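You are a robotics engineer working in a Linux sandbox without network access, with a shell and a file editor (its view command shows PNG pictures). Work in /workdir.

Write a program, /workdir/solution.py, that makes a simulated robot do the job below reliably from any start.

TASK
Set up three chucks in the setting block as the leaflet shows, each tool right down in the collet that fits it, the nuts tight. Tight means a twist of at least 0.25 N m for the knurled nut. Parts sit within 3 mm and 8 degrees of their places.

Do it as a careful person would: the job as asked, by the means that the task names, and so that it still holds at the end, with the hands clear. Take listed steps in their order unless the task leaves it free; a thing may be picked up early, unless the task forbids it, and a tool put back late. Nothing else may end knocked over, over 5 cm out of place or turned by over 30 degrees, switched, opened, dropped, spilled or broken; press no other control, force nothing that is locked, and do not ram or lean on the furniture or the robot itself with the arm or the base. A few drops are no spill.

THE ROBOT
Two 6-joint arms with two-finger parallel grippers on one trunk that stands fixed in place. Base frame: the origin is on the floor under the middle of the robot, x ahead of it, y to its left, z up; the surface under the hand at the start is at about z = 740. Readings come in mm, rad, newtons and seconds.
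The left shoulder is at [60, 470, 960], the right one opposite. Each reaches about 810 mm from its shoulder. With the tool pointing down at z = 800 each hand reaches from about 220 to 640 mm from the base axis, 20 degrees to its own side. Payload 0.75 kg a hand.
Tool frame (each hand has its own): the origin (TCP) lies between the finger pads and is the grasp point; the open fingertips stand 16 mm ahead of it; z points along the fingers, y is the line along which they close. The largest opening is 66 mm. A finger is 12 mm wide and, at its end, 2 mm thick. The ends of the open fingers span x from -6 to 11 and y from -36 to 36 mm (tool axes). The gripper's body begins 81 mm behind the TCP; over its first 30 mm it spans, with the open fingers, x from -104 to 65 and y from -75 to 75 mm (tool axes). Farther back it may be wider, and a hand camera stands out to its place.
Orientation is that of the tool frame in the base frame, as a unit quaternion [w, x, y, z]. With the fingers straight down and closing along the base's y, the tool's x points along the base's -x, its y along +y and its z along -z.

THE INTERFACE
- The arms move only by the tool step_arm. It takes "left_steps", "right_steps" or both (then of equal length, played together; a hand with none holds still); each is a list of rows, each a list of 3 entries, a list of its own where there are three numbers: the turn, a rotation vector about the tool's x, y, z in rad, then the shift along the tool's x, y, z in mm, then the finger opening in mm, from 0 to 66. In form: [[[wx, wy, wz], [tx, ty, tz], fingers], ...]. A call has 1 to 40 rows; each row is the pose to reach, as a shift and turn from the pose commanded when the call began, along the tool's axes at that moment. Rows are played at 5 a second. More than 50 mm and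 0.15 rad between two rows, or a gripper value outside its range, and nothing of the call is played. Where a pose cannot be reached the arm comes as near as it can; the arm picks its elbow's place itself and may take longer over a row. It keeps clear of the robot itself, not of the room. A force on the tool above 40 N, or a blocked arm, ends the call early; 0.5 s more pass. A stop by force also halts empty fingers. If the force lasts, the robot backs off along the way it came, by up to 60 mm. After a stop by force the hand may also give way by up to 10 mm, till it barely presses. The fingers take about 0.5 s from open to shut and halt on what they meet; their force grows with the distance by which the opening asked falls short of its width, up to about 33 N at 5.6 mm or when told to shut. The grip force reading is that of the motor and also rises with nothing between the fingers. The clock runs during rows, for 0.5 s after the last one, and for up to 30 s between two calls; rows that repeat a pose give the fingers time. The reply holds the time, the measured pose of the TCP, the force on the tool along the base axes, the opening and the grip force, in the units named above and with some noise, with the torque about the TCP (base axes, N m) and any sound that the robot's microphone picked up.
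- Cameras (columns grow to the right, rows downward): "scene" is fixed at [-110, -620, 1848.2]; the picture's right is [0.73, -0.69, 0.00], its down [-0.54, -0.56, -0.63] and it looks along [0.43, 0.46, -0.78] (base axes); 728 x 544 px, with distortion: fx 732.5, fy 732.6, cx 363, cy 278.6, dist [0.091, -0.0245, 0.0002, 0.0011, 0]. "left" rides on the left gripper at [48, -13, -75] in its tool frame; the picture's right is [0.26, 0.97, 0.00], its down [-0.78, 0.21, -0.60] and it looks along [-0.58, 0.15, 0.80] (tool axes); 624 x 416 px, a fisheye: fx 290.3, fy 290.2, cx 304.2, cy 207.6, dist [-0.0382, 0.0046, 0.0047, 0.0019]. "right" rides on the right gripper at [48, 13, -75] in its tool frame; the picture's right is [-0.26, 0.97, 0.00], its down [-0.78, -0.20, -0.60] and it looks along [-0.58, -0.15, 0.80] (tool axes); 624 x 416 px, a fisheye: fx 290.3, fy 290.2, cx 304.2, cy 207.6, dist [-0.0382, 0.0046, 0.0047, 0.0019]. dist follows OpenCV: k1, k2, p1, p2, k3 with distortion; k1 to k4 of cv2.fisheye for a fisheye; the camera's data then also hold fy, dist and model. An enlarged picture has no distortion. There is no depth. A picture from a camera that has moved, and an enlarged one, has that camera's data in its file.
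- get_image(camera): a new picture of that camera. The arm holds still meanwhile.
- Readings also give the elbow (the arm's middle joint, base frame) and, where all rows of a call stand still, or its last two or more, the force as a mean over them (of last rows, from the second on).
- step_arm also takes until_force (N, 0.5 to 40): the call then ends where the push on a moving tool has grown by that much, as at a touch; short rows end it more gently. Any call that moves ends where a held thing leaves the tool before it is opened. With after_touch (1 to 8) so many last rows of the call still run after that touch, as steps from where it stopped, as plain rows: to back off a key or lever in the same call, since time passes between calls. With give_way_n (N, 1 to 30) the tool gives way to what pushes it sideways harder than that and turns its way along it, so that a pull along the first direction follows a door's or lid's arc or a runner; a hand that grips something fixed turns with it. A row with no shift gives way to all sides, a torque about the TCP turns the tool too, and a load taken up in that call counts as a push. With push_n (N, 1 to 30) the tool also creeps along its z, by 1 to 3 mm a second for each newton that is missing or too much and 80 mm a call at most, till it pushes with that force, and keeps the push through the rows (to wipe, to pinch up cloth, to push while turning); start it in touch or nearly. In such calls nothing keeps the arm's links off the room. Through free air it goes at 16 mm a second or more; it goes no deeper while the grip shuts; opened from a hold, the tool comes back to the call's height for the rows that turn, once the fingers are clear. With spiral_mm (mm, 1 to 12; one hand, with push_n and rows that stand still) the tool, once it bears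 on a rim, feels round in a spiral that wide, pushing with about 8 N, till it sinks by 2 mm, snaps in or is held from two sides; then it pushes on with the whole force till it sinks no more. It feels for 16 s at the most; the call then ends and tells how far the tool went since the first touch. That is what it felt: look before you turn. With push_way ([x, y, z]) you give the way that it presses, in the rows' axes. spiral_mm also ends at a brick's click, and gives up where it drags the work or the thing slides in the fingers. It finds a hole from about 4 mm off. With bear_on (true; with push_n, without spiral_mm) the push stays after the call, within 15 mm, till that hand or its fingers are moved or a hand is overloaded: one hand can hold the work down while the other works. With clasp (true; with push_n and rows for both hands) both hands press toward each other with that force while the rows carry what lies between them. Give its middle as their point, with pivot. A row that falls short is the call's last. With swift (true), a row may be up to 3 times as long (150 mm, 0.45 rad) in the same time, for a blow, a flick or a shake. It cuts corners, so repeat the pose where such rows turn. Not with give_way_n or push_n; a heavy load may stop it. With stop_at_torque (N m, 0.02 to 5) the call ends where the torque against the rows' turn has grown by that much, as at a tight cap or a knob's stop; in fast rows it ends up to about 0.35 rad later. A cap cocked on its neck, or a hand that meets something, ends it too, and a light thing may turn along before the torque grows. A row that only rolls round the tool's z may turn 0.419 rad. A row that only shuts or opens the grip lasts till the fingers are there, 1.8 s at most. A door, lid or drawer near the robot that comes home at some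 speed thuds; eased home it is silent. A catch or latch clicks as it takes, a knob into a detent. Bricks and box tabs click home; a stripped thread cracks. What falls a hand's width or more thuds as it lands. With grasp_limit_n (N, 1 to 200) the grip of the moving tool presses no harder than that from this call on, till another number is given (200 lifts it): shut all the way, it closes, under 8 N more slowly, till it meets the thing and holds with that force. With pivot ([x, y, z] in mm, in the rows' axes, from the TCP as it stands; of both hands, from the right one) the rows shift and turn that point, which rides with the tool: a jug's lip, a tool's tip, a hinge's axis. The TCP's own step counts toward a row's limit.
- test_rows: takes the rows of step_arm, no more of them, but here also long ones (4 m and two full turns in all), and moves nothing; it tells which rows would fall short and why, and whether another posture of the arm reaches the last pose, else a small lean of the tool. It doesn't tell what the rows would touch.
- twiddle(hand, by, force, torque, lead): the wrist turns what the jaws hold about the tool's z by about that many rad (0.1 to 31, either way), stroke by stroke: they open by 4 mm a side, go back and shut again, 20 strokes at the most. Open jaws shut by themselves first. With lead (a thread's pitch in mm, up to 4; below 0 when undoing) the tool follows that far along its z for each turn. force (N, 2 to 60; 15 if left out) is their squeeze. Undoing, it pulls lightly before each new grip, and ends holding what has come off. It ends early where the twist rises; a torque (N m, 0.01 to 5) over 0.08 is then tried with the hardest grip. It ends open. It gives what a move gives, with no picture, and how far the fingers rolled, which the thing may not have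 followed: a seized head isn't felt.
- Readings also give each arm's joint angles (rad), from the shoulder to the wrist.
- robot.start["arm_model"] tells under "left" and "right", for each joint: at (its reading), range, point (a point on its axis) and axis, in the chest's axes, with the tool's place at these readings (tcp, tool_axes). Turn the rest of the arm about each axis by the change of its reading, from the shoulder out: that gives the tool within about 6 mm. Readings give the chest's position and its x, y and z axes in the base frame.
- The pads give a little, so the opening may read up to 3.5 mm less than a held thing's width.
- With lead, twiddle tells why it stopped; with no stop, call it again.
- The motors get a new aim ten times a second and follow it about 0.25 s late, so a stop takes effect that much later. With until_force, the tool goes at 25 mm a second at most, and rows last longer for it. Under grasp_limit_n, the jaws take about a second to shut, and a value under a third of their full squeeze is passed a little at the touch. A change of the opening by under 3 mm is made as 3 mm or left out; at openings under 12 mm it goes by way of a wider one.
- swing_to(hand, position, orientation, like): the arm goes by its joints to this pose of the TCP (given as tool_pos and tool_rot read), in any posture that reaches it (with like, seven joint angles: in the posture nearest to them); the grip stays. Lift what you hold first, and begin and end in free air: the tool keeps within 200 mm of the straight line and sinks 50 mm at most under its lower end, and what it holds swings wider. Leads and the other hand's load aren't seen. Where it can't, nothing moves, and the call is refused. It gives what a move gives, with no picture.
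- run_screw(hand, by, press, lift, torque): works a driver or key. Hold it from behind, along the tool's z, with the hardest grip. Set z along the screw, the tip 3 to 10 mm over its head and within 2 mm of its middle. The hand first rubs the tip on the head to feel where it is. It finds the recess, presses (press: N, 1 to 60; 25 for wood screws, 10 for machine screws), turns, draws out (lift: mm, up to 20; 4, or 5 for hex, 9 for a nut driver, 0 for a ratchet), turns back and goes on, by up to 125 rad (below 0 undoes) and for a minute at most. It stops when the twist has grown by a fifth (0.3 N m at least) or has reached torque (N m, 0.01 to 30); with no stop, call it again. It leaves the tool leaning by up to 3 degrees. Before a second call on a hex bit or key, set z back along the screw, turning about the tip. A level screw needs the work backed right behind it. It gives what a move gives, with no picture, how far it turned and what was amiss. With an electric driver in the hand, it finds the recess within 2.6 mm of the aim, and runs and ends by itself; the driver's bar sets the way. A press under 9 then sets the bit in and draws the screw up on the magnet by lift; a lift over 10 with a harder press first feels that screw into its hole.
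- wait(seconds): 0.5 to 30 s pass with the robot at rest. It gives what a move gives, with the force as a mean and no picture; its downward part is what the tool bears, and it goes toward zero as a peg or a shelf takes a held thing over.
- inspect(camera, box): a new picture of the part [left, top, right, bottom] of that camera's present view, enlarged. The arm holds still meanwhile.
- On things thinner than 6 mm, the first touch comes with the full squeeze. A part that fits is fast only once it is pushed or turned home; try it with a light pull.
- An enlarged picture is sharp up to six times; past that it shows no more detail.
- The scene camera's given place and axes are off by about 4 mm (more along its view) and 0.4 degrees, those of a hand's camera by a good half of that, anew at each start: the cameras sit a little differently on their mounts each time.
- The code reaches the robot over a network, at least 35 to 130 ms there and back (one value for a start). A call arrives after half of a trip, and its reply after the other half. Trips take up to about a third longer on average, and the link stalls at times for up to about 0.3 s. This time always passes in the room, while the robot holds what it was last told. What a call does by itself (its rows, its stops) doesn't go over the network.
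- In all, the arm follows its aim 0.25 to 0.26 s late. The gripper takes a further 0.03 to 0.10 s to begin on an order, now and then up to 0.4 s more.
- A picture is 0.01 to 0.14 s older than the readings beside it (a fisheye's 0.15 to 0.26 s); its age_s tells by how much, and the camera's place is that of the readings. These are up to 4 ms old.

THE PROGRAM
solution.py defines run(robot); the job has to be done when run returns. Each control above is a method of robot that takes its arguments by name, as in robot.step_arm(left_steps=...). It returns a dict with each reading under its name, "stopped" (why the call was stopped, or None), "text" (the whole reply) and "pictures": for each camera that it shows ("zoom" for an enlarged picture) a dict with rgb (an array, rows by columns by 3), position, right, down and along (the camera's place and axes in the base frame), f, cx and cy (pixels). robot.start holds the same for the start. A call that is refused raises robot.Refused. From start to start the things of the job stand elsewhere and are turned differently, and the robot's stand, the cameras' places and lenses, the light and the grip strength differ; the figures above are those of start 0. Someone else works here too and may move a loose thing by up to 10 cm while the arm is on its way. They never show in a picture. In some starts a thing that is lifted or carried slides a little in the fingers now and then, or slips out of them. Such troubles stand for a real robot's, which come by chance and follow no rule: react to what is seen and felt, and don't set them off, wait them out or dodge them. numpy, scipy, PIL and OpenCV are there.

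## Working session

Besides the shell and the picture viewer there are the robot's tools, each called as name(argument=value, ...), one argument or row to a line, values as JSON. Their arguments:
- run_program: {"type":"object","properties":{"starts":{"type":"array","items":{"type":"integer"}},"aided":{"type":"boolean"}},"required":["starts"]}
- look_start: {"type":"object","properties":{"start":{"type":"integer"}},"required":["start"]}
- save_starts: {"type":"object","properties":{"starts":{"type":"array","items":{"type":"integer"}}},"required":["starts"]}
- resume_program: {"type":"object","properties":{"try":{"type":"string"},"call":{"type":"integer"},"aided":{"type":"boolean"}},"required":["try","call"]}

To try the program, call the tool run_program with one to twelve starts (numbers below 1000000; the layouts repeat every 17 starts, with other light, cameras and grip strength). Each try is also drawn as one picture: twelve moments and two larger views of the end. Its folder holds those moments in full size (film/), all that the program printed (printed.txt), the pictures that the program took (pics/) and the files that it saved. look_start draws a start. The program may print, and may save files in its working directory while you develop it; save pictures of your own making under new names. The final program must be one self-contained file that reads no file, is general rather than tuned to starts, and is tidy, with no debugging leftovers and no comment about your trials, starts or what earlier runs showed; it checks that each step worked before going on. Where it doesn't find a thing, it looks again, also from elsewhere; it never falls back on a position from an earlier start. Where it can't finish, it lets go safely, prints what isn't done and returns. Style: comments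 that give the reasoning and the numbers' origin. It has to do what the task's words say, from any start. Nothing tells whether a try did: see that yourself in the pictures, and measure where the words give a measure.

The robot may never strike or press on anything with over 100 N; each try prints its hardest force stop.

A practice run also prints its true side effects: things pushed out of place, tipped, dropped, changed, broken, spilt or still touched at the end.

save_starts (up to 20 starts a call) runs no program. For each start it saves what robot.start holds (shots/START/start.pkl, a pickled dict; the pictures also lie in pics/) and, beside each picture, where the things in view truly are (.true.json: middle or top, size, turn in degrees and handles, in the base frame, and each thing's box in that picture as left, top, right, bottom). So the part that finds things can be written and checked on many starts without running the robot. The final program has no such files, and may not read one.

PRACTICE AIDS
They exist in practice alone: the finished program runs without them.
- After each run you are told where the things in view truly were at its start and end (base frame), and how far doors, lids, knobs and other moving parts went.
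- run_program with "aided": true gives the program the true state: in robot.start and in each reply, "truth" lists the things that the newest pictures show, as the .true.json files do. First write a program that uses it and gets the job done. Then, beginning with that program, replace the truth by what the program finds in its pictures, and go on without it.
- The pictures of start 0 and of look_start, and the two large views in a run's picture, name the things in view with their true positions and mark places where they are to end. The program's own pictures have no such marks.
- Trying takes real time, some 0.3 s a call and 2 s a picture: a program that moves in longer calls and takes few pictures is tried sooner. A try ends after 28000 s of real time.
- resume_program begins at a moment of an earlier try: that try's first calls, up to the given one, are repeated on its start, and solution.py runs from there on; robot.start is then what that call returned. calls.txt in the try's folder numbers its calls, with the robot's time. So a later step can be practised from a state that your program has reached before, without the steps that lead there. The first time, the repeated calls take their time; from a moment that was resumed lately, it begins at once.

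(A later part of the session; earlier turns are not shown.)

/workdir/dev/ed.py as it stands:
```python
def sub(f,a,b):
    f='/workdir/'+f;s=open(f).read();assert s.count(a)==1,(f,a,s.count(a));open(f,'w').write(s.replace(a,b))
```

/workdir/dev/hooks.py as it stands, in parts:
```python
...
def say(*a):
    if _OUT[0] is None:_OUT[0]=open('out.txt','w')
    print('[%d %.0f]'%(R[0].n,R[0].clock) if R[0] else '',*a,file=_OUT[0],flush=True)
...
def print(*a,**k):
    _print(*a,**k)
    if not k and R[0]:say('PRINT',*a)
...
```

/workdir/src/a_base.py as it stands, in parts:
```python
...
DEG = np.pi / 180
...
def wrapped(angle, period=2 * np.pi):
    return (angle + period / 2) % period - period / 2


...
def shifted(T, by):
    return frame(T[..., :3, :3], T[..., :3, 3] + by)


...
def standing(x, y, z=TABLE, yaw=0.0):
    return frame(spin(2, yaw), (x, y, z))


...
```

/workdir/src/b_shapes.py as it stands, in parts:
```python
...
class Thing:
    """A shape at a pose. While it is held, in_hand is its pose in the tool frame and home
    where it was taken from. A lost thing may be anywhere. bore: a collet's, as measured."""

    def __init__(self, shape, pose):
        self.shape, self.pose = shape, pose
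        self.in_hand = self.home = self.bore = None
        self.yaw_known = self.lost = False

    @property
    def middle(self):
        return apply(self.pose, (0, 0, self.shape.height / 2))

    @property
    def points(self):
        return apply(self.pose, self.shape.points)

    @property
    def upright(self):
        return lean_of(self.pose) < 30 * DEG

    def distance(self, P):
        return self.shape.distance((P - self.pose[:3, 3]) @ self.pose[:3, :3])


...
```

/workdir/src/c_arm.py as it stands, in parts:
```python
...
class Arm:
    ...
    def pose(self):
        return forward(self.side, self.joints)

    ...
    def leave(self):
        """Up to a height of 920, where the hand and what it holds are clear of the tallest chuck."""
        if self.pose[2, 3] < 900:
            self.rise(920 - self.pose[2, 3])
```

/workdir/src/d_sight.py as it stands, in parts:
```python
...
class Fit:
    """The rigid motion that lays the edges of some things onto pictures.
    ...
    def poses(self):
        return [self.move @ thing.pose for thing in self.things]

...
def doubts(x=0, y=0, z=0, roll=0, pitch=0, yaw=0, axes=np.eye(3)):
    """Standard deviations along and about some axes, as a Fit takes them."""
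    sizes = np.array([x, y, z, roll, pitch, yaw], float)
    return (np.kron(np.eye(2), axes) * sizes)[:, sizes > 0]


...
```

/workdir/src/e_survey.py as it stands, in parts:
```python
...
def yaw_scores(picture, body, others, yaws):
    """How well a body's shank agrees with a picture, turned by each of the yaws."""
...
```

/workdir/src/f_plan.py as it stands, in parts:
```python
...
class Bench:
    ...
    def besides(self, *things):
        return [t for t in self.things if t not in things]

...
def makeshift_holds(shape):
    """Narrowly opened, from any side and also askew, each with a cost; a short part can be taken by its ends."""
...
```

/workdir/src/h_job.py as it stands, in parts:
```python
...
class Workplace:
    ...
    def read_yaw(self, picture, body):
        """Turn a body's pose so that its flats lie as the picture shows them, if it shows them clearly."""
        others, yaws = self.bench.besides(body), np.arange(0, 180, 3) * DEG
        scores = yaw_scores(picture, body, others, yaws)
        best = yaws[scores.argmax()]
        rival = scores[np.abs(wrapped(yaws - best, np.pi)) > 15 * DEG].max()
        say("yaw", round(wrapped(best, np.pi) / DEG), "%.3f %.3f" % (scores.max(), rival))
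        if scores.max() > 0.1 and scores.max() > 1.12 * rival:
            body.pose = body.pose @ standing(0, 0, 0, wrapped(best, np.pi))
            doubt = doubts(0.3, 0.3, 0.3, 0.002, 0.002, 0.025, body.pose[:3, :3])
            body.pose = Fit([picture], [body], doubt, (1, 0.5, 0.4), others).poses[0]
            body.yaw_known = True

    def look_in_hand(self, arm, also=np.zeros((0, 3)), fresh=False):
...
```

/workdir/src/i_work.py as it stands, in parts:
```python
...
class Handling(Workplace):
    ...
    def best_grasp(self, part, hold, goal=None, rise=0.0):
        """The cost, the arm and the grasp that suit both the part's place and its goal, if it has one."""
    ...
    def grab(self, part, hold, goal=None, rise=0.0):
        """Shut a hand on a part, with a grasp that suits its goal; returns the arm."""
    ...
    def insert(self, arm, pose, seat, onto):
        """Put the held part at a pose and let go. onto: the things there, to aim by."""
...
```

```bash
cd /workdir && cat src/i_work.py src/j_screw.py; cat dev/hooks.py
```

```text
# How a part goes into its place.
#   height: of its foot above the socket's floor, once it is there
#   short:  it is let go this far above that; below 0 it is aimed deeper, to be sure that it bears
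#   depth:  how far above that aim it meets the rim
#   safe:   within this of the aim it is so far in that it can't topple
#   push:   the most that it is pushed with (N); from about 11 N on it would slide in the fingers
#   slack:  how far above its height it may be measured afterwards
Seat = namedtuple("Seat", "height short depth safe push slack")
# A collet's last 6 mm are left to its weight: the fingers would meet the body's rim.
SEATS = [Seat(0, 0, 31, 22, 6, 2.5), Seat(40, 6, 20, 13, 6, 3.5), Seat(40, 0, 40, 24, 6, 2.2),
         Seat(61.5, -4, 10.5, 7, 4, 2.2)]
ON_BENCH, IN_TOOL_BLOCK = Seat(0, -5, 14, 17, 2, 0), Seat(0, -2, 30, 20, 5, 0)
# A part that is held far from its middle may have swung down by most of its length.
BY_FEEL = Seat(0, -5, 70, 80, 3.5, 0)


class Handling(Workplace):
    """Picks parts up, carries them and puts them into their places."""

    DETOUR = 8.0          # the cost of setting a part down for another grasp
    TRIAL_TURNS = (0, 0, 2.5, 0, -2.5, 5, -5, 0, 0)

    def goal_costs(self, arm, part, hold, goal, rise):
        """The cost of each grasp at the goal, where round parts may be turned at will and a body by half turns."""
        cost = 1.5 * self.bench.awkwardness(arm.side, goal @ hold.grasps, hold.opening, rise, [part])
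        if part.yaw_known:
            return np.minimum(cost, np.roll(cost, len(hold.HEADINGS) // 2, 1))
        return cost.min(1, keepdims=True)

    def best_grasp(self, part, hold, goal=None, rise=0.0):
        """The cost, the arm and the grasp that suit both the part's place and its goal, if it has one."""
        found, tools = [], part.pose @ hold.grasps
        for arm in self.arms:
            cost = self.bench.awkwardness(arm.side, tools, hold.opening, hold.rise)
            if goal is not None:
                # A grasp that doesn't suit the goal still serves to set the part down elsewhere.
                cost += np.minimum(self.goal_costs(arm, part, hold, goal, rise), self.DETOUR)
            for miss in self.misses:
                # After a miss, come from another side: the camera then has another view.
                alike = (tools[..., :3, :3] * miss[:3, :3]).sum((-1, -2)) > 2.8
                cost += 3 * (alike & (length(tools[..., :3, 3] - miss[:3, 3]) < 30))
            found.append((cost.min(), arm, hold.grasps.reshape(-1, 4, 4)[cost.argmin()]))
        return min(found, key=lambda f: f[0])

    def hover(self, part, hold, goal, rise):
        """Bring an open hand over the part and see just where it is; returns the arm and the tool's pose to grip at."""
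        for _ in range(3):
            cost, arm, grasp = self.best_grasp(part, hold, goal, rise)
            say("grasp", part.shape.name, part.middle, arm.side, "cost %.1f tilt %.0f" % (cost, np.arccos(-grasp[2, 2]) / DEG), hold.z, hold.roll)
            if not np.isfinite(cost):
                raise Cramped("no hand can take the %s where it is" % part.shape.name)
            planned, known = part.pose, part.yaw_known
            self.park(but=arm)
            self.bench.travel(arm, backward(arm.side, shifted(planned @ grasp, hold.rise * UP)), hold.opening)
            picture = self.locate(arm, part, 12)
            if picture is None:
                part.lost = True
                self.misses.append(planned @ grasp)
                raise Trouble("the %s is not where it was" % part.shape.name)
            if part.shape in COLLETS and part.upright:
                self.check_bore(picture, part)
            # A body's flats show only from near by, and they may call for another grasp.
            if part.yaw_known == known and length(difference(part.pose, planned)[3:]) < 0.2:
                return arm, part.pose @ grasp
        raise Trouble("the %s's flats are not clear" % part.shape.name)

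    def check_bore(self, picture, collet):
        bore = bore_of(picture, collet)
        say("bore", bore, collet.shape.bore, unit(picture.eye - collet.middle)[2])
        others = [t for shape in COLLETS for t in self.spares(shape) if t is not collet]
        for other in others:
            if abs(bore - other.shape.bore) < 0.5:
                collet.shape, other.shape = other.shape, collet.shape
                raise Trouble("this is the " + collet.shape.name)

    def grab(self, part, hold, goal=None, rise=0.0):
        """Shut a hand on a part, with a grasp that suits its goal; returns the arm."""
        arm, tool = self.hover(part, hold, goal, rise)
        # It counts as a miss until the part is up.
        self.misses.append(tool)
        if length((tool - arm.pose)[:2, 3]) > 4:
            arm.glide(arm.line(shifted(tool, hold.rise * UP)), speed=60)
        arm.glide(arm.line(tool), speed=60)
        before = part.middle
        self.locate(arm, part, 3)
        tool = shifted(tool, part.middle - before)
        if length((tool - arm.pose)[:3, 3]) > 2.5:
            arm.reach(tool, 2.5)
        arm.grip(0)
        say("gap", arm.gap, arm.squeeze)
        # The pads give by up to 3.5 mm. A makeshift hold may be on a shank's flats, or askew.
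        if not (arm.gap > hold.width / 2 if goal is None else -4.5 < arm.gap - hold.width < 2):
            part.lost = True
            raise Trouble("the fingers did not close on the " + part.shape.name)
        part.in_hand, part.home, arm.held, arm.hold = inverse(arm.pose) @ part.pose, part.pose, part, hold
        return arm

    def pick(self, part, goal, rise):
        """Take a part and lift it, and see that it has come along; returns the arm."""
        hold = (HOLDS if part.upright else LYING_HOLDS)[part.shape]
        arm = self.grab(part, hold, goal, rise)
        self.look_in_hand(arm, fresh=True)
        part.home = part.pose
        arm.rise(rise - 20 if self.on_block(part) else hold.rise)
        if self.look_in_hand(arm) is None or hold.slide(part) > 10:
            raise Trouble("the %s has slid in the fingers" % part.shape.name)
        self.misses.pop()
        return arm

    def dislodge(self, part):
        """Take a cramped part by any hold that there is room for, and leave it on a free spot, leaning as it did."""
        _, hold = min(makeshift_holds(part.shape), key=lambda h: h[0] + self.best_grasp(part, h[1])[0])
        arm = self.grab(part, hold)
        grounded = shifted(part.pose, -np.r_[part.middle[:2], part.points[:, 2].min()])
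        spots = np.reshape(self.free_spots(part.shape.height / 2 + 30, [arm]), (-1, 1, 3))
        poses = frame(spin(2, Hold.HEADINGS), spots + np.zeros((len(Hold.HEADINGS), 3))).reshape(-1, 4, 4) @ grounded
        cost = self.bench.awkwardness(arm.side, arm.holding_at(poses), hold.opening, BY_FEEL.depth + 30)
        if not np.isfinite(cost).any():
            raise Trouble("no free spot for the " + part.shape.name)
        arm.leave()
        part.home = poses[cost.argmin()]
        say("dislodge", hold.z, hold.roll, cost.min(), part.home[:3, 3])
        self.set_down(arm, part.home, BY_FEEL)

    def best_turn(self, arm, goal, rise):
        """The cost of the goal for the held part, and the goal turned about its axis as suits the hand."""
        part = arm.held
        goals = goal @ frame(spin(2, np.array([0, np.pi]) if part.shape is BODY else Hold.HEADINGS))
        cost = self.bench.awkwardness(arm.side, arm.holding_at(goals), HOLDS[part.shape].opening, rise)
        return cost.min(), goals[cost.argmin()]

    def free_spots(self, radius, arms):
        """A few bare spots on the bench, apart from each other, that suit the arms."""
        spots = np.c_[grid(320, 20, np.eye(2)) + (400, 0), np.full(1024, TABLE)]
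        # The bench reaches at least as far forward as anything has stood on it.
        front = min(thing.middle[0] for thing in self.first_things)
        spots = spots[(spots[:, 0] > max(270, front + 15)) & (spots[:, 0] < 500)]
        disc = grid(radius, 9)[length(grid(radius, 9)) < radius + 3]
        spots = spots[self.bench.clearance(frame(p=spots + 10 * UP), disc) > 5]
        # Both hands are most at ease some 480 mm from their shoulders.
        order = sum((length((spots - SHOULDER[arm.side])[:, :2]) - 480) ** 2 for arm in arms)
        found = []
        while len(found) < 6 and np.isfinite(order).any():
            found.append(spots[order.argmin()])
            order[length(spots - found[-1]) < 55] = np.inf
        return found

    def relay(self, arm, goal, rise):
        """Set the held part on a free spot from which a better grasp leads to the goal."""
        part, bench, hold = arm.held, self.bench, HOLDS[arm.held.shape]
        there = {a: self.goal_costs(a, part, hold, goal, rise) for a in self.arms}
        taker, found = min(self.arms, key=lambda a: there[a].min()), []
        for spot in self.free_spots(max(45, part.shape.height / 2 + 10), (arm, taker)):
            poses = frame(spin(2, Hold.HEADINGS), spot)
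            if part.shape not in TOOLS:
                here = {a: bench.awkwardness(a.side, poses[0] @ hold.grasps, hold.opening, hold.rise) for a in self.arms}
                cost = bench.awkwardness(arm.side, arm.holding_at(poses), hold.opening, hold.rise) + [
                    min((np.roll(here[a], -k, 1) + there[a]).min() for a in self.arms) for k in range(len(poses))]
                found.append((cost.min(), poses[cost.argmin()]))
            if lean_of(part.home) > 30 * DEG:
                # If this grasp can't stand it up, lay it down, the pads upright, with its foot away from the taker.
                roll = np.arctan2(part.in_hand[1, 0], part.in_hand[1, 1])
                poses = np.concatenate([poses @ part.shape.lying @ frame(spin(2, roll + a)) for a in (0, np.pi)])
                cost = (bench.awkwardness(arm.side, arm.holding_at(poses), hold.opening, hold.rise)
                        + 20 + 5 * poses[:, :2, 2] @ unit((spot - SHOULDER[taker.side])[:2]))
                found.append((cost.min(), poses[cost.argmin()]))
        cost, pose = min(found, key=lambda f: f[0], default=(np.inf, None))
        if not np.isfinite(cost):
            raise Trouble("no free spot to regrip the " + part.shape.name)
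        say("relay", cost, pose[:3, 3], yaw_of(pose) / DEG, lean_of(pose) / DEG)
        self.set_down(arm, pose, ON_BENCH)

    def set_down(self, arm, pose, seat):
        part = arm.held
        self.insert(arm, pose, seat, [])
        part.pose = shifted(pose, (part.pose - pose)[:3, 3] * [1, 1, 0])

    def clear_height(self, goal, seat, onto):
        """How far above its aim a part's foot is clear of all that it goes into or over."""
        tops = [t.pose[2, 3] + t.shape.height - goal[2, 3] for t in onto]
        return max([seat.depth] + tops)

    def insert(self, arm, pose, seat, onto):
        """Put the held part at a pose and let go. onto: the things there, to aim by."""
        part, goal = arm.held, shifted(pose, seat.short * UP)
        clear, aim, blocked = self.clear_height(goal, seat, onto), goal, 0
        miss = difference(arm.held_pose, goal)
        if length(miss[:2]) > 8 or length(miss[3:]) > 0.2:
            self.bench.travel(arm, backward(arm.side, arm.holding_at(shifted(goal, (clear + 30) * UP))))
            self.look_in_hand(arm)
        # A nut stops for a look above the tool, and again above the thread.
        heights = ([clear + 9] if clear > seat.depth + 10 else []) + [seat.depth + 9] * 8
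        for tries, height in enumerate(heights):
            if tries or onto or arm.held_pose[2, 3] - goal[2, 3] > height:
                arm.glide(arm.line(arm.holding_at(shifted(aim, height * UP))), speed=30 if height < clear else 50)
            if onto:
                # If it has bounced off the rim three times, the flats may have been misread.
                part.yaw_known &= tries != 3
                picture = self.look_in_hand(arm, apply(goal, round_edges(24, seat.depth, 4)[:, 0]))
                if picture is None:
                    raise Trouble("the %s is not seen in the fingers" % part.shape.name)
                aim = self.align(picture, onto, goal[:3, 3]) @ goal
                # The flats have under 2 degrees of play, so after a miss they are tried to either side.
                aim = aim @ frame(spin(2, (part.shape is BODY) * self.TRIAL_TURNS[tries] * DEG))
            if height > seat.depth + 10:
                continue
            left = self.lower(arm, aim, seat)
            if left < seat.safe:
                self.let_go(arm)
                return
            blocked += left > seat.depth + 12
            if blocked == 2:
                break
            if onto and 2 < abs(seat.depth - left) < 12:
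                # It stands on the rim, which tells what the picture could not: how far off it is.
                sight = arm.held_pose[:3, 3] - arm.eye.aimed().eye
                part.in_hand = inverse(arm.pose) @ shifted(arm.held_pose, sight * (seat.depth - left) / sight[2])
        raise Trouble("the %s does not go in" % part.shape.name)

    def lower(self, arm, goal, seat):
        """Lower the held part in short steps, pushing harder where it is held up; returns how far it stays above."""
        push, lowest, stalls = 0.0, np.inf, 0
        while True:
            left = arm.held_pose[2, 3] - goal[2, 3]
            say("  lower", difference(arm.held_pose, goal) * [1, 1, 1, 57, 57, 57], push, arm.reply[arm.side + "_wrist_force"])
            if left < lowest - 1:
                push, lowest, stalls = min(max(push - 2, 0), 2), left, 0
            else:
                # Above the rim it is most likely the joints' friction; 0.5 N aims about 1 mm deeper.
                push, stalls = push + (1.5 if left < seat.depth + 3 else 0.5), stalls + 1
            if left < 0.7 or push > seat.push or stalls > 7:
                return left
            step = arm.holding_at(shifted(goal, (left - 3) * UP))
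            arm.follow([backward(arm.side, step)], free=False, push=push)
            if length((arm.pose - step)[:2, 3]) > 15:
                raise Trouble("the %s arm does not follow" % arm.side)
            if seat.depth + 3 < arm.held_pose[2, 3] - goal[2, 3] < left - 1.5:
                arm.learn_lag()

    def let_go(self, arm):
        """Ease off first: a hand that opens under load lurches down."""
        part = arm.held
        arm.relax()
        part.pose, part.in_hand, arm.held = arm.held_pose, None, None
        arm.grip(arm.hold.opening)
        arm.rise(HOLDS[part.shape].rise)

    def put_in(self, part, pose, seat, onto):
        """Fetch a part and put it at a pose on the block; returns the arm, which waits above it."""
        goal = shifted(pose, seat.short * UP)
        rise = self.clear_height(goal, seat, onto) + 30
        for regrips in range(4):
            upright = part.upright
            arm = self.pick(part, goal, rise)
            cost, turned = self.best_turn(arm, goal, rise)
< truncated 16 characters >"turn cost", cost)
            # A tool can't be stood on the bench; any other part that lay is stood up first.
            if cost < (15 if part.shape in TOOLS else 0 if not upright else 10 if regrips else 4):
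                self.insert(arm, shifted(turned, -seat.short * UP), seat, onto)
                return arm
            self.relay(arm, goal, rise)
        raise Trouble("no grasp brings the %s to the block" % part.shape.name)

    def withdraw(self):
        """After trouble: put back what is held, and take the hands up out of the work."""
        for arm in self.arms:
            for _ in range(4):
                try:
                    self.back_out(arm)
                    break
                except Trouble as trouble:
                    print(trouble)

    def back_out(self, arm):
        part = arm.held
        if not part and arm.opening == 0 and arm.gap > 2.5:
            arm.grip(arm.gap + 10)
        if not (part and length((arm.held_pose - part.home)[:2, 3]) < 8):
            arm.leave()
        if part:
            raised = lean_of(part.home) < 30 * DEG and part.shape in TOOLS
            self.set_down(arm, part.home, IN_TOOL_BLOCK if raised else ON_BENCH)


class Job(Handling):
    """Builds up the chucks, checks each part and tightens the nuts."""

    SETBACKS = 25             # it gives up after so many
    PITCH = 1.5
    TIGHT_HEIGHT = 57.3       # of a nut's foot above the socket's floor, about three turns down the thread
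    STROKE_OPENING = 59.0
    TWIST = 0.3               # N m: over the 0.25 asked for, under the 0.35 or more at which the pads slip

    def __init__(self, robot):
        super().__init__(robot)
        self.tight = [False] * 3

    def seat(self, k, level):
        return shifted(self.socket(k), SEATS[level].height * UP)

    def fit_next(self, k):
        """Fit the next part of chuck k, and see that it is home."""
        stack = self.stacks[k]
        part, pose, seat = self.find(CHUCKS[k][len(stack)]), self.seat(k, len(stack)), SEATS[len(stack)]
        try:
            arm = self.put_in(part, pose, seat, [self.block] + stack)
        except Cramped:
            self.make_room(part)
            raise
        if not self.is_home(arm, part, pose, seat.slack):
            raise Trouble("the %s is not home" % part.shape.name)
        stack.append(part)

    def make_room(self, part):
        """A cramped part first waits for others like it, which may be what is in the way; then it is moved."""
        times = self.times_cramped(part)
        self.cramped.append(part.middle)
        if times > 4:
            raise Hopeless("there is no room for a hand at the " + part.shape.name)
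        try:
            if times or len(self.spares(part.shape)) == 1:
                self.dislodge(part)
        finally:
            # Either way it is looked at anew, in case its pose was mistaken.
            part.lost = True

    def take_stock(self, k):
        """After trouble at chuck k: a part that slipped may have fallen into place, or the last one come out."""
        stack = self.stacks[k]
        level = len(stack)
        for part in [t for t in self.bench.things if t.lost and t.shape in CHUCKS[k][level:level + 1]]:
            if length((part.pose - self.socket(k))[:2, 3]) < 25:
                if self.is_home(None, part, self.seat(k, level), SEATS[level].slack):
                    stack.append(part)
        # Under a part that is stuck half way, the last one is hidden and can't have come out.
        if len(stack) == level > 1 and not any(self.on_block(t) for shape in CHUCKS[k] for t in self.spares(shape)):
            if not self.is_home(None, stack[-1], self.seat(k, level - 1), SEATS[level - 1].slack + 1):
                print("T%d: the %s has come out" % (k + 1, stack.pop().shape.name))

    def is_home(self, arm, part, pose, slack):
        """Whether a part is seen at its seat, or within slack above it: by the hand that waits
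        above it, or else in the clearest of up to three more views."""
        seat = standing(*pose[:3, 3], yaw_of(part.pose))
        other = self.nearest_arm(pose[:3, 3])
        views = (other for _ in self.views(other, Thing(part.shape, seat).middle, 3, (150, 190, 230)))
        best, part.lost = None, True
        for arm in chain([arm] if arm else [], views):
            fit = self.look_on_block(arm, part, seat)
            if fit.share > 0.5 and not (best and best.share > fit.share):
                best, miss = fit, difference(fit.poses[0], seat)
                if -6.5 < miss[2] < slack and length(miss[:2]) < 3 and lean_of(fit.poses[0]) < 3 * DEG:
                    # A nut is gripped again, so its height matters.
                    part.pose, part.lost = shifted(seat, miss[2] * (part.shape is NUT) * UP), False
                    return True
        part.pose, part.lost = best.poses[0] if best else seat, not best
        return False

    def best_sweep(self, nut):
        """The arm, the tilt, the first heading and the length of the longest stroke, up to a quarter turn."""
        hold, found = HOLDS[NUT], []
        for arm in self.arms:
            costs = self.bench.awkwardness(arm.side, standing(*nut.pose[:3, 3]) @ hold.grasps, self.STROKE_OPENING, 0)
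            for tilt, cost in zip(hold.tilts, costs):
                for k, first in enumerate(hold.HEADINGS):
                    run = np.roll(cost, -k - 1)[::-1][:19]
                    steps = np.argmax(np.r_[run, np.inf] > 4.5) - 1
                    if steps > 1 and self.can_rise(arm, standing(*nut.pose[:3, 3]) @ hold.grasp(first, tilt)):
                        found.append((steps - run[:steps + 1].mean(), arm, tilt, first, steps * 5 * DEG))
        if not found:
            raise Trouble("no hand can turn the nut")
        return max(found, key=lambda f: f[0])[1:]

    @staticmethod
    def can_rise(arm, tool):
        return joint_room(backward(arm.side, shifted(tool, np.array([[20], [40]]) * UP))).min() > 0

    def screw(self, nut):
        """Turn a nut, stroke by stroke, until two strokes in a row are stopped by its twist.

        The block is too far off for a hand straight above it, which twiddle needs. So the
        tilted hand swings round the nut's axis instead. Returns the arm, which waits above.
        """
        hold = HOLDS[NUT]
        arm, tilt, first, span = self.best_sweep(nut)
        say("sweep", arm.side, tilt / DEG, first / DEG, span / DEG)

        def at(headings, rise=0.0):
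            return shifted(standing(*nut.pose[:3, 3]) @ hold.grasp(headings, tilt), rise * UP)

        self.park(but=arm)
        self.bench.travel(arm, backward(arm.side, at(first, hold.rise)), self.STROKE_OPENING)
        self.locate(arm, nut, 4)
        arm.glide(arm.line(at(first, hold.rise - 15)), speed=50)
        arm.glide(arm.line(at(first)), speed=50)
        self.locate(arm, nut, 2)
        turned, stops, twists = 0.0, 0, []
        while stops < 2 and turned < 9 * np.pi:
            if length((at(first) - arm.pose)[:3, 3]) > 3:
                arm.reach(at(first), 3)
            arm.grip(0)
            if abs(arm.gap - hold.width) > 4:
                raise Trouble("the fingers did not close on the nut")
            # Near the seat the strokes are short: fingers that slip for long work their way off the nut.
            stroke = min(span, 25 * DEG) if stops or turned > 6.3 * np.pi else span
            path = at(np.linspace(first, first - stroke, 20), np.linspace(0, -1, 20)[:, None])
            start = arm.pose
            stopped = arm.glide(backward(arm.side, path), speed=100, free=False, stop_at_torque=self.TWIST)
            made = -difference(arm.pose, start)[5]
            say("stroke %.0f" % (made / DEG), stopped, difference(arm.pose, at(first - made))[:3], arm.squeeze, arm.reply[arm.side + "_ft_torque"])
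            # Where the pads slip before the stop comes, the twist that they leave tells it instead.
            twists.append(arm.reply[arm.side + "_ft_torque"][2])
            slipping = len(twists) > 5 and twists[-1] - np.percentile(twists, 30) > self.TWIST - 0.02
            stops = (stops + 1 if made < 30 * DEG else 1) if stopped or slipping else 0
            turned += made
            nut.pose = shifted(nut.pose, -min(made, max(6.2 * np.pi - turned + made, 0)) / (2 * np.pi) * self.PITCH * UP)
            arm.grip(self.STROKE_OPENING)
            if not arm.aim_known:
                arm.swing(arm.joints)
            arm.glide(backward(arm.side, at(np.linspace(first - made, first, 20))), speed=150)
        say("turns", turned / 2 / np.pi)
        arm.rise(hold.rise)
        if stops < 2:
            raise Trouble("the nut does not come tight")
        return arm

    def tighten(self, k):
        nut, seat = self.stacks[k][-1], shifted(self.socket(k), self.TIGHT_HEIGHT * UP)
        # A nut that binds on its way would stand higher.
        self.tight[k] = self.is_home(self.screw(nut), nut, seat, 1.8)
        if not self.tight[k]:
            raise Trouble("the nut is not seen right down")

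    def work(self):
        """The leaflet's steps: all bodies, all collets, all tools, then each nut."""
        self.prepare()
        setbacks, unsure = 0, None
        while not all(self.tight):
            try:
                if unsure is not None:
                    self.take_stock(unsure)
                    unsure = None
                k = min(range(3), key=lambda k: (self.tight[k], min(len(self.stacks[k]), 3)))
                if len(self.stacks[k]) < 4:
                    self.fit_next(k)
                else:
                    self.tighten(k)
            except Trouble as trouble:
                print("T%d: %s" % (k + 1, trouble))
                if any(length((arm.pose - self.socket(k))[:2, 3]) < 120 for arm in self.arms):
                    unsure = k
                self.withdraw()
                setbacks += 1
                if setbacks == self.SETBACKS:
                    raise Hopeless("too much has gone wrong") from None

    def undone(self):
        return ["T%d: %s" % (k + 1, ", ".join([s.name for s in CHUCKS[k][len(self.stacks[k]):]] + ["tightening"]))
                for k in range(3) if not self.tight[k]]


def run(robot):
    job = Job(robot)
    try:
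        job.work()
    except Exception as reason:       # whatever it is, the hands have to let go and clear the work
        say(traceback.format_exc())
        print("Giving up:", reason)
        job.withdraw()
    try:
        job.park()
    except Trouble as trouble:
        print(trouble)
    print("Not done - " + "; ".join(job.undone()) if job.undone() else "All three chucks are set up and tight.")
# ---- dev hooks
import pickle, time, io, base64, zlib, traceback
np.set_printoptions(precision=2,suppress=True,linewidth=200)
_OUT=[None];_T0=time.time()
class Counted:
    def __init__(s,r,n=0):s._r=r;s.n=n;s.start=r.start;s.Refused=r.Refused;s.clock=0;s.truth=r.start.get('truth')
    def __getattr__(s,k):
        f=getattr(s._r,k)
        def g(**kw):
            s.n+=1;x=f(**kw);s.clock=x.get('clock',s.clock);s.truth=x.get('truth',s.truth);return x
        return g
R=[None]
def say(*a):
    if _OUT[0] is None:_OUT[0]=open('out.txt','w')
    print('[%d %.0f]'%(R[0].n,R[0].clock) if R[0] else '',*a,file=_OUT[0],flush=True)
def _consts():
    d={s.name:s for s in [BODY,NUT,BLOCK,TOOL_BLOCK,CHUCK_BLOCK]+COLLETS+TOOLS};return d
class _P(pickle.Pickler):
    def persistent_id(s,o):
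        if isinstance(o,Counted):return 'robot'
        if isinstance(o,(Lathe,Slab)) and _consts().get(o.name) is o:return o.name
        if isinstance(o,np.ndarray) and o.size>100000:return 'big'
        if isinstance(o,type) and globals().get(o.__name__) is o and o.__module__==Arm.__module__:return 'cls:'+o.__name__
        return None
    def reducer_override(s,o):
        if type(o).__module__==Arm.__module__ and not isinstance(o,type) and hasattr(o,'__dict__') and not callable(o):
            return object.__new__,(type(o),),o.__dict__
        return NotImplemented
class _U(pickle.Unpickler):
    def persistent_load(s,k):
        return R[0] if k=='robot' else None if k=='big' else globals()[k[4:]] if k.startswith('cls:') else _consts()[k]
def checkpoint(job,name):
    b=io.BytesIO();_P(b).dump((R[0].n if R[0] else 0,job));open('cp_%s.pkl'%name,'wb').write(b.getvalue());say('checkpoint',name)
def restore(data):
    n,job=_U(io.BytesIO(data)).load()
    if R[0]:R[0].n=n
    return job
def sketch(pic,fits,name,s=1):
    im=cv2.resize((255*(pic.rgb/255.)**.8).astype(np.uint8),None,fx=s,fy=s,interpolation=cv2.INTER_CUBIC)
    for f in fits:
        if not f.seen:continue
        E=apply(f.move@inverse(f.last_move),f.edges[0])
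        for u,g in zip(pic.project(E),f.found):
            if np.abs(u).max()<3000:cv2.polylines(im,[(((u[1:4]+.5)*s-.5)*16).astype(np.int32)],False,(0,255,0) if g else (255,0,0),1,cv2.LINE_AA,4)
    cv2.imwrite('s%03d_%s.jpg'%(R[0].n if R[0] else 0,name),im[...,::-1])
_imp=Fit.improve
def _improve(s,*a):
    s.last_move=s.move;return _imp(s,*a)
Fit.improve=_improve
LOG=[];PICS=[]
_play=Arm.play
def _play2(s,aims,opening=None,**o):
    r0=s.read.copy()
    try:return _play(s,aims,opening,**o)
    finally:_log(s,r0,aims)
def _log(s,r0,aims):
    x=s.reply['stopped']
    if x or s.reply.get('sound'):say('!!',x,s.reply.get('sound'))
    LOG.append(dict(n=R[0].n,t=R[0].clock,side=s.side,aim=s.aim.copy(),read=s.read.copy(),r0=r0,dir=s.direction.copy(),F=np.array(s.reply[s.side+'_wrist_force']),T=np.array(s.reply[s.side+'_ft_torque']),sq=s.squeeze,gap=s.gap,w=s.held.shape.weight if s.held else 0,stop=x,err=s.error.copy(),rows=len(aims),lag=s.expected_lag(s.read,s.direction),tag=TAG[0]))
TAG=['']
Arm.play=_play2
_dev=Camera.develop
def _dev2(s,data):
    p=_dev(s,data)
    if R[0]:
        J=JOB[0];th=[(t.shape.name,t.pose if t.in_hand is None else [a for a in J.arms if a.held is t][0].pose@t.in_hand,t.in_hand is not None) for t in J.bench.things] if J and hasattr(J,'bench') else []
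        PICS.append(dict(n=R[0].n,cam=s.name,pose=p.pose.copy(),tool=s.arm.pose if s.arm else None,gap=s.arm.gap if s.arm else 0,things=th,key=(round(data['cx'],1),round(data['cy'],1),int(data['rgb'][::16,::16].sum())),tag=TAG[0]))
    return p
Camera.develop=_dev2
JOB=[None]
_print=print
def print(*a,**k):
    _print(*a,**k)
    if not k and R[0]:say('PRINT',*a)
_init=Job.__init__
def _init2(s,r):_init(s,r);JOB[0]=s
Job.__init__=_init2
_run=run
def tr(*names):
    T=R[0].truth
    if not T:return
    T=T['things'] if isinstance(T,dict) else T
    return [(t['name'][:9],t['centre'],t['yaw'],t.get('tilt')) for t in T if any(n in t['name'] for n in names)]
def run(robot):
    R[0]=robot=Counted(robot)
    try:
        if 'main' in globals():
            JOB[0]=job=restore(CP) if CP else Job(robot);main(job)
        else:_run(robot)
    except Exception:say(traceback.format_exc())
    finally:pickle.dump(dict(log=LOG,pics=PICS),open('log.pkl','wb'));say('real',time.time()-_T0)
```

```bash
cd /workdir && grep -n -B14 "flats are not clear" runs/041_start64/out.txt runs/041_start66/out.txt | cut -c1-170 | head -60; cat dev/ev.sh; cat dev/x32.py
```

```text
runs/041_start64/out.txt-64-[119 260]   lower [-0.27 -1.04  6.04 -0.08 -0.02 -0.17] 0 [-4.9, 4.4, -0.5]
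runs/041_start64/out.txt-65-[120 261]   lower [-0.42  0.    0.73  0.07  0.14 -0.03] 1.5 [-2.8, 4.4, -1.2]
runs/041_start64/out.txt-66-[121 262]   lower [-0.09 -0.92  0.05 -0.16 -0.08  0.  ] 0 [-4.8, 4.1, 0.8]
runs/041_start64/out.txt-67-[125 266] align [-0.42 -0.02 -0.16 -0.03 -0.01  0.06] 31 39
runs/041_start64/out.txt-68-[125 266] SEATED chuck body [ 0.15 -0.11 -0.25  0.25 -0.38 -0.  ] 74 85
runs/041_start64/out.txt-69-[126 266] grasp chuck body [621.54 -47.65 773.  ] right cost 2.1 tilt 45 49 0.0
runs/041_start64/out.txt-70-[129 280] locate chuck body [ 1.01 -1.86 -2.21] 92 101
runs/041_start64/out.txt-71-[129 280] yaw 9 0.152 0.130
runs/041_start64/out.txt-72-[129 280] grasp chuck body [622.56 -49.56 770.76] right cost 5.3 tilt 35 49 0.0
runs/041_start64/out.txt-73-[132 284] locate chuck body [-0.17 -0.04  0.08] 105 124
runs/041_start64/out.txt-74-[132 284] yaw 54 0.181 0.141
runs/041_start64/out.txt-75-[132 284] grasp chuck body [622.37 -49.64 770.85] right cost 1.9 tilt 45 49 0.0
runs/041_start64/out.txt-76-[135 288] locate chuck body [ 0.43 -0.17 -0.29] 90 102
runs/041_start64/out.txt-77-[135 288] yaw -57 0.152 0.133
runs/041_start64/out.txt:78:[135 288] PRINT T3: the chuck body's flats are not clear
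--
runs/041_start66/out.txt-1-[48 144] close chuck body [617.21 -87.53 771.98] 0 111 130
runs/041_start66/out.txt-2-[52 149] bores [4.65 6.4  7.9 ]
runs/041_start66/out.txt-3-[52 149] survey [('tool blo', 478.0, -367.0), ('chuck bl', 527.0, 30.0), ('edge fin', 478.0, -366.0), ('reamer', 424.0, -375.0), ('test bar', 5
runs/041_start66/out.txt-4-[52 149] grasp chuck body [496.75  89.19 773.  ] right cost 1.9 tilt 45 49 0.0
runs/041_start66/out.txt-5-[54 157] locate chuck body [ 0.72  2.46 -0.83] 93 113
runs/041_start66/out.txt-6-[54 157] yaw 84 0.279 0.182
runs/041_start66/out.txt-7-[54 157] grasp chuck body [497.53  91.66 772.15] right cost 2.7 tilt 50 49 0.0
runs/041_start66/out.txt-8-[57 162] locate chuck body [-0.17 -0.13 -0.22] 97 109
runs/041_start66/out.txt-9-[57 162] yaw -66 0.168 0.142
runs/041_start66/out.txt-10-[57 162] grasp chuck body [497.38  91.57 771.89] right cost 2.9 tilt 55 49 0.0
runs/041_start66/out.txt-11-[61 169] locate chuck body [ 0.36 -0.24 -0.25] 89 104
runs/041_start66/out.txt-12-[61 169] yaw 69 0.125 0.093
runs/041_start66/out.txt:13:[61 169] PRINT T1: the chuck body's flats are not clear
#!/bin/bash
# events of a try
grep "DROP\|PRINT\|close\|pin \|dislodge\|survey\|patch\|GONE\|relay\|Error\|real\|!! [^s]\|!! .*force on\|search.*(" $1/out.txt | sed 's/array//g; s/np.float64//g; s/np.True_/U/g; s/np.False_/L/g; s/(the readings.*//' | cut -c1-${2:-130}
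# drop test with forced makeshift holds; no tightening
_rng=[None];_plan={};_play3=Arm.play
def _drop(s,aims,opening=None,**o):
    if _rng[0] is None:
        _rng[0]=g=np.random.default_rng(int(s.robot.start['pictures']['scene']['position'][0]*10)%9973)
        for kind in ('body','collet','tool','nut'):_plan[kind]=[int(g.integers(1,6)),2]
    p=s.held
    if p and len(aims)>=4 and s.opening==0 and len(s.hold.tilts) not in (1,37):
        kind='tool' if p.shape in TOOLS else p.shape.name.split()[-1];c=_plan[kind];c[0]-=1
        if c[0]==0:
            k=int(_rng[0].integers(2,len(aims)))
            if (forward(s.side,aims[k]+s.error[:6])@p.in_hand)[2,3]>TABLE+105:c[0]=1
            else:
                c[1]-=1;c[0]=int(_rng[0].integers(5,10))*c[1]
                _play3(s,aims[:k],opening,**o);say('DROP',p.shape.name,s.held_pose[:3,3])
                s.held=None;_play3(s,[aims[k]],s.gap+6);_play3(s,[aims[k]],0);s.held=p;s.check_reply()
    return _play3(s,aims,opening,**o)
Arm.play=_drop
def _t(s,k):s.tight[k]=True
Job.tighten=_t
_forced={};_pick=Handling.pick;_mh=makeshift_holds
def _pick2(s,part,goal,rise):
    if not part.upright and not _forced.get(part.shape):
        _forced[part.shape]=1;say('FORCED');s.cramped.append(part.middle)
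        ok=[h for h in _mh(part.shape) if s.best_grasp(part,h[1])[0]<5]
        if ok:
            h=ok[_rng[0].integers(len(ok))];globals()['makeshift_holds']=lambda shape:(globals().__setitem__('makeshift_holds',_mh),[h])[1]
            raise Cramped('forced')
    return _pick(s,part,goal,rise)
Handling.pick=_pick2
```

```bash
cd /workdir && grep -h " yaw " runs/0{39,41}_start*/out.txt | awk '{printf "%s %s %s %s | ", $1,$4,$5,$6; if (NR%6==0) print ""}' | head -60
```

```text
[53 18 0.197 0.162 | [57 66 0.150 0.104 | [61 -66 0.132 0.128 | [63 0 0.198 0.167 | [97 0 0.134 0.097 | [100 -3 0.146 0.080 | 
[102 3 0.179 0.103 | [136 36 0.192 0.144 | [138 0 0.175 0.134 | [140 0 0.197 0.132 | [57 48 0.171 0.087 | [61 0 0.158 0.131 | 
[63 -6 0.307 0.216 | [94 -45 0.217 0.127 | [97 0 0.086 0.074 | [99 3 0.281 0.218 | [136 0 0.233 0.135 | [138 0 0.229 0.135 | 
[158 0 0.174 0.164 | [160 3 0.164 0.131 | [196 6 0.162 0.102 | [199 0 0.137 0.085 | [202 0 0.108 0.077 | [55 36 0.011 0.011 | 
[57 27 0.002 -0.004 | [59 24 0.012 0.010 | [61 57 0.346 0.217 | [78 0 0.235 0.143 | [80 0 0.213 0.134 | [115 39 0.137 0.097 | 
[118 -6 0.175 0.141 | [120 0 0.218 0.168 | [158 -24 0.149 0.102 | [161 0 0.213 0.141 | [163 0 0.274 0.163 | [58 -48 0.152 0.147 | 
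[60 -48 0.265 0.227 | [83 0 0.180 0.118 | [85 0 0.192 0.137 | [125 0 0.205 0.129 | [127 0 0.182 0.151 | [129 3 0.226 0.163 | 
[153 0 0.133 0.085 | [155 0 0.178 0.136 | [193 81 0.138 0.098 | [197 -6 0.081 0.062 | [199 0 0.111 0.085 | [56 21 0.105 0.085 | 
[60 -15 0.127 0.077 | [63 0 0.117 0.090 | [65 0 0.172 0.117 | [100 15 0.175 0.143 | [102 3 0.115 0.086 | [104 0 0.231 0.221 | 
[135 42 0.000 0.000 | [137 0 0.000 0.000 | [139 0 0.000 0.000 | [141 54 0.396 0.260 | [157 0 0.191 0.131 | [159 0 0.199 0.162 | 
[57 -66 0.117 0.080 | [60 0 0.105 0.059 | [62 0 0.123 0.103 | [95 -3 0.158 0.122 | [98 6 0.086 0.085 | [100 3 0.138 0.121 | 
[129 -45 0.070 0.066 | [132 -48 0.221 0.147 | [54 -21 0.127 0.110 | [56 0 0.157 0.091 | [58 0 0.212 0.146 | [95 -39 0.249 0.161 | 
[99 3 0.220 0.131 | [101 0 0.273 0.166 | [132 -15 0.112 0.108 | [134 -9 0.178 0.141 | [53 27 0.140 0.085 | [55 0 0.110 0.090 | 
[57 0 0.241 0.137 | [88 48 0.166 0.144 | [90 0 0.156 0.145 | [92 0 0.181 0.118 | [127 30 0.112 0.089 | [129 0 0.113 0.091 | 
[131 -6 0.222 0.176 | [176 0 0.337 0.208 | [248 3 0.125 0.079 | [250 0 0.173 0.118 | [55 -42 0.099 0.091 | [57 24 0.261 0.224 | 
[81 0 0.153 0.093 | [83 0 0.120 0.099 | [120 84 0.181 0.167 | [122 87 0.210 0.185 | [154 24 0.174 0.158 | [156 27 0.180 0.130 | 
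[53 -9 0.192 0.132 | [56 0 0.145 0.131 | [58 0 0.186 0.141 | [89 51 0.182 0.140 | [91 0 0.180 0.140 | [93 0 0.185 0.136 | 
[128 33 0.125 0.111 | [130 -6 0.110 0.083 | [132 -87 0.135 0.132 | [164 -39 0.154 0.109 | [166 3 0.160 0.130 | [168 0 0.163 0.114 | 
[57 6 0.188 0.145 | [61 -6 0.165 0.137 | [63 0 0.276 0.222 | [99 6 0.118 0.096 | [101 0 0.130 0.079 | [103 0 0.152 0.099 | 
[142 27 0.064 0.042 | [144 42 0.053 0.048 | [146 42 0.053 0.046 | [148 21 0.450 0.261 | [177 -3 0.131 0.101 | [179 0 0.164 0.125 | 
[181 -3 0.212 0.135 | [54 -48 0.268 0.140 | [58 0 0.136 0.116 | [60 0 0.186 0.157 | [90 12 0.224 0.158 | [93 0 0.130 0.116 | 
[95 0 0.272 0.210 | [129 9 0.152 0.130 | [132 54 0.181 0.141 | [135 -57 0.152 0.133 | [139 -9 0.112 0.104 | [141 57 0.219 0.172 | 
[59 -81 0.146 0.139 | [61 -81 0.322 0.233 | [84 -3 0.132 0.095 | [86 0 0.178 0.149 | [128 69 0.180 0.151 | [131 -3 0.162 0.126 | 
[133 0 0.174 0.129 | [170 60 0.087 0.083 | [172 69 0.139 0.131 | [174 69 0.135 0.132 | [176 69 0.157 0.153 | [179 66 0.181 0.101 | 
[54 84 0.279 0.182 | [57 -66 0.168 0.142 | [61 69 0.125 0.093 | [66 0 0.092 0.088 | [68 0 0.180 0.164 | [101 0 0.127 0.114 | 
[103 0 0.200 0.140 | [134 36 0.177 0.120 | [136 0 0.189 0.130 | [138 0 0.153 0.098 | [57 -39 0.293 0.223 | [59 0 0.219 0.162 | 
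[61 0 0.365 0.256 | [95 42 0.208 0.172 | [97 3 0.216 0.157 | [99 -3 0.157 0.128 | [120 -3 0.176 0.149 | [122 0 0.177 0.131 | 
[158 6 0.168 0.122 | [161 0 0.167 0.096 | [163 0 0.147 0.101 | [74 0 0.000 0.000 | [77 0 0.000 0.000 | [79 0 0.000 0.000 | 
[81 57 0.341 0.210 | [102 0 0.155 0.116 | [104 0 0.188 0.104 | [143 36 0.161 0.100 | [146 3 0.140 0.107 | [148 -9 0.238 0.172 | 
[196 3 0.296 0.183 | [217 -24 0.172 0.121 | [220 3 0.172 0.128 | [222 -3 0.259 0.145 | 
```

```bash
cd /workdir && cp -r src /tmp/src_ctx11a && cat dev/ed.py && python3 - <<'EOF'
import sys; sys.path.insert(0,'dev')
from ed import sub
sub('src/h_job.py','''        """Turn a body's pose so that its flats lie as the picture shows them, if it shows them clearly."""
        others, yaws = self.bench.besides(body), np.arange(0, 180, 3) * DEG
        scores = yaw_scores(picture, body, others, yaws)
        best = yaws[scores.argmax()]
        rival = scores[np.abs(wrapped(yaws - best, np.pi)) > 15 * DEG].max()
        say("yaw", round(wrapped(best, np.pi) / DEG), "%.3f %.3f" % (scores.max(), rival))
        if scores.max() > 0.1 and scores.max() > 1.12 * rival:
            body.pose = body.pose @ standing(0, 0, 0, wrapped(best, np.pi))
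            doubt = doubts(0.3, 0.3, 0.3, 0.002, 0.002, 0.025, body.pose[:3, :3])
            body.pose = Fit([picture], [body], doubt, (1, 0.5, 0.4), others).poses[0]
            body.yaw_known = True
''','''        """Turn a body's pose so that its flats lie as the pictures so far show them."""
        others, yaws = self.bench.besides(body), np.arange(0, 180, 3) * DEG
        scores = yaw_scores(picture, body, others, yaws)
        say("yaw1", round(wrapped(yaws[scores.argmax()], np.pi) / DEG), "%.3f" % scores.max())
        # A shank that is hidden or in the dark scores less than this.
        if scores.max() < 0.1:
            return
        # In any one view the flats' corners, 67 degrees apart, can pass for each other; so views add up.
        scores = scores + body.flats
        best = wrapped(yaws[scores.argmax()], np.pi)
        rival = scores[np.abs(wrapped(yaws - best, np.pi)) > 15 * DEG].max()
        say("yaw", round(best / DEG), "%.3f %.3f" % (scores.max(), rival))
        body.flats, body.yaw_known = np.roll(scores, -scores.argmax()), scores.max() > 1.12 * rival
        body.pose = body.pose @ standing(0, 0, 0, best)
        doubt = doubts(0.3, 0.3, 0.3, 0.002, 0.002, 0.025, body.pose[:3, :3])
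        body.pose = Fit([picture], [body], doubt, (1, 0.5, 0.4), others).poses[0]
''')
sub('src/b_shapes.py','''    where it was taken from. A lost thing may be anywhere. bore: a collet's, as measured."""
''','''    where it was taken from. A lost thing may be anywhere.

    bore: a collet's, as measured. flats: the scores so far for each further turn of a body.
    """
''')
sub('src/b_shapes.py','''        self.yaw_known = self.lost = False
''','''        self.yaw_known = self.lost = False
        self.flats = 0.0
''')
sub('src/i_work.py','''                # If it has bounced off the rim three times, the flats may have been misread.
                part.yaw_known &= tries != 3
''','''                if tries == 3:
                    # It has bounced off the rim three times, so a body's flats may have been misread.
                    part.yaw_known, part.flats = False, 0.0
''')
EOF
grep -n "yaw_known\|turned_like" src/*.py
```

```text
def sub(f,a,b):
    f='/workdir/'+f;s=open(f).read();assert s.count(a)==1,(f,a,s.count(a));open(f,'w').write(s.replace(a,b))
src/a_base.py:112:def turned_like(T, other):
src/b_shapes.py:251:        self.yaw_known = self.lost = False
src/h_job.py:277:        body.flats, body.yaw_known = np.roll(scores, -scores.argmax()), scores.max() > 1.12 * rival
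src/h_job.py:325:        part.pose = fit.poses[0] if part.shape is BODY else turned_like(fit.poses[0], part.pose)
src/h_job.py:326:        if part.shape is BODY and not part.yaw_known:
src/i_work.py:26:        if part.yaw_known:
src/i_work.py:52:            planned, known = part.pose, part.yaw_known
src/i_work.py:63:            if part.yaw_known == known and length(difference(part.pose, planned)[3:]) < 0.2:
src/i_work.py:199:                    part.yaw_known, part.flats = False, 0.0
```

```bash
cd /workdir && python3 - <<'EOF'
import sys; sys.path.insert(0,'dev')
from ed import sub
sub('src/i_work.py','''        """Take a cramped part by any hold that there is room for, and leave it on a free spot, leaning as it did."""
        _, hold = min(makeshift_holds(part.shape), key=lambda h: h[0] + self.best_grasp(part, h[1])[0])
        arm = self.grab(part, hold)
        grounded = shifted(part.pose, -np.r_[part.middle[:2], part.points[:, 2].min()])
''','''        """Take a cramped part by any hold that there is room for, and bring it into the open."""
        _, hold = min(makeshift_holds(part.shape), key=lambda h: h[0] + self.best_grasp(part, h[1])[0])
        self.put_aside(self.grab(part, hold))

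    def put_aside(self, arm):
        """Leave the held part on a free spot, leaning as it does."""
        part, hold = arm.held, arm.hold
        part.pose = arm.held_pose
        grounded = shifted(part.pose, -np.r_[part.middle[:2], part.points[:, 2].min()])
''')
sub('src/i_work.py','''        say("dislodge", hold.z''','''        say("aside", hold.z''')
sub('src/i_work.py','''            for _ in range(4):
                try:
                    self.back_out(arm)
                    break
                except Trouble as trouble:
                    print(trouble)

    def back_out(self, arm):
''','''            for attempt in range(5):
                try:
                    if arm.held and attempt > 1:
                        arm.leave()
                        self.put_aside(arm)
                    self.back_out(arm)
                    break
                except Trouble as trouble:
                    print(trouble)

    def back_out(self, arm):
''')
EOF
sed -i 's/dislodge/aside/' dev/ev.sh; sed -n '/def put_aside/,/def best_turn/p;/def withdraw/,$p' src/i_work.py
```

```text
    def put_aside(self, arm):
        """Leave the held part on a free spot, leaning as it does."""
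        part, hold = arm.held, arm.hold
        part.pose = arm.held_pose
        grounded = shifted(part.pose, -np.r_[part.middle[:2], part.points[:, 2].min()])
        spots = np.reshape(self.free_spots(part.shape.height / 2 + 30, [arm]), (-1, 1, 3))
        poses = frame(spin(2, Hold.HEADINGS), spots + np.zeros((len(Hold.HEADINGS), 3))).reshape(-1, 4, 4) @ grounded
        cost = self.bench.awkwardness(arm.side, arm.holding_at(poses), hold.opening, BY_FEEL.depth + 30)
        if not np.isfinite(cost).any():
            raise Trouble("no free spot for the " + part.shape.name)
        arm.leave()
        part.home = poses[cost.argmin()]
        say("aside", hold.z, hold.roll, cost.min(), part.home[:3, 3])
        self.set_down(arm, part.home, BY_FEEL)

    def best_turn(self, arm, goal, rise):
    def withdraw(self):
        """After trouble: put back what is held, and take the hands up out of the work."""
        for arm in self.arms:
            for attempt in range(5):
                try:
                    if arm.held and attempt > 1:
                        arm.leave()
                        self.put_aside(arm)
                    self.back_out(arm)
                    break
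                except Trouble as trouble:
                    print(trouble)

    def back_out(self, arm):
        part = arm.held
        if not part and arm.opening == 0 and arm.gap > 2.5:
            arm.grip(arm.gap + 10)
        if not (part and length((arm.held_pose - part.home)[:2, 3]) < 8):
            arm.leave()
        if part:
            raised = lean_of(part.home) < 30 * DEG and part.shape in TOOLS
            self.set_down(arm, part.home, IN_TOOL_BLOCK if raised else ON_BENCH)
```

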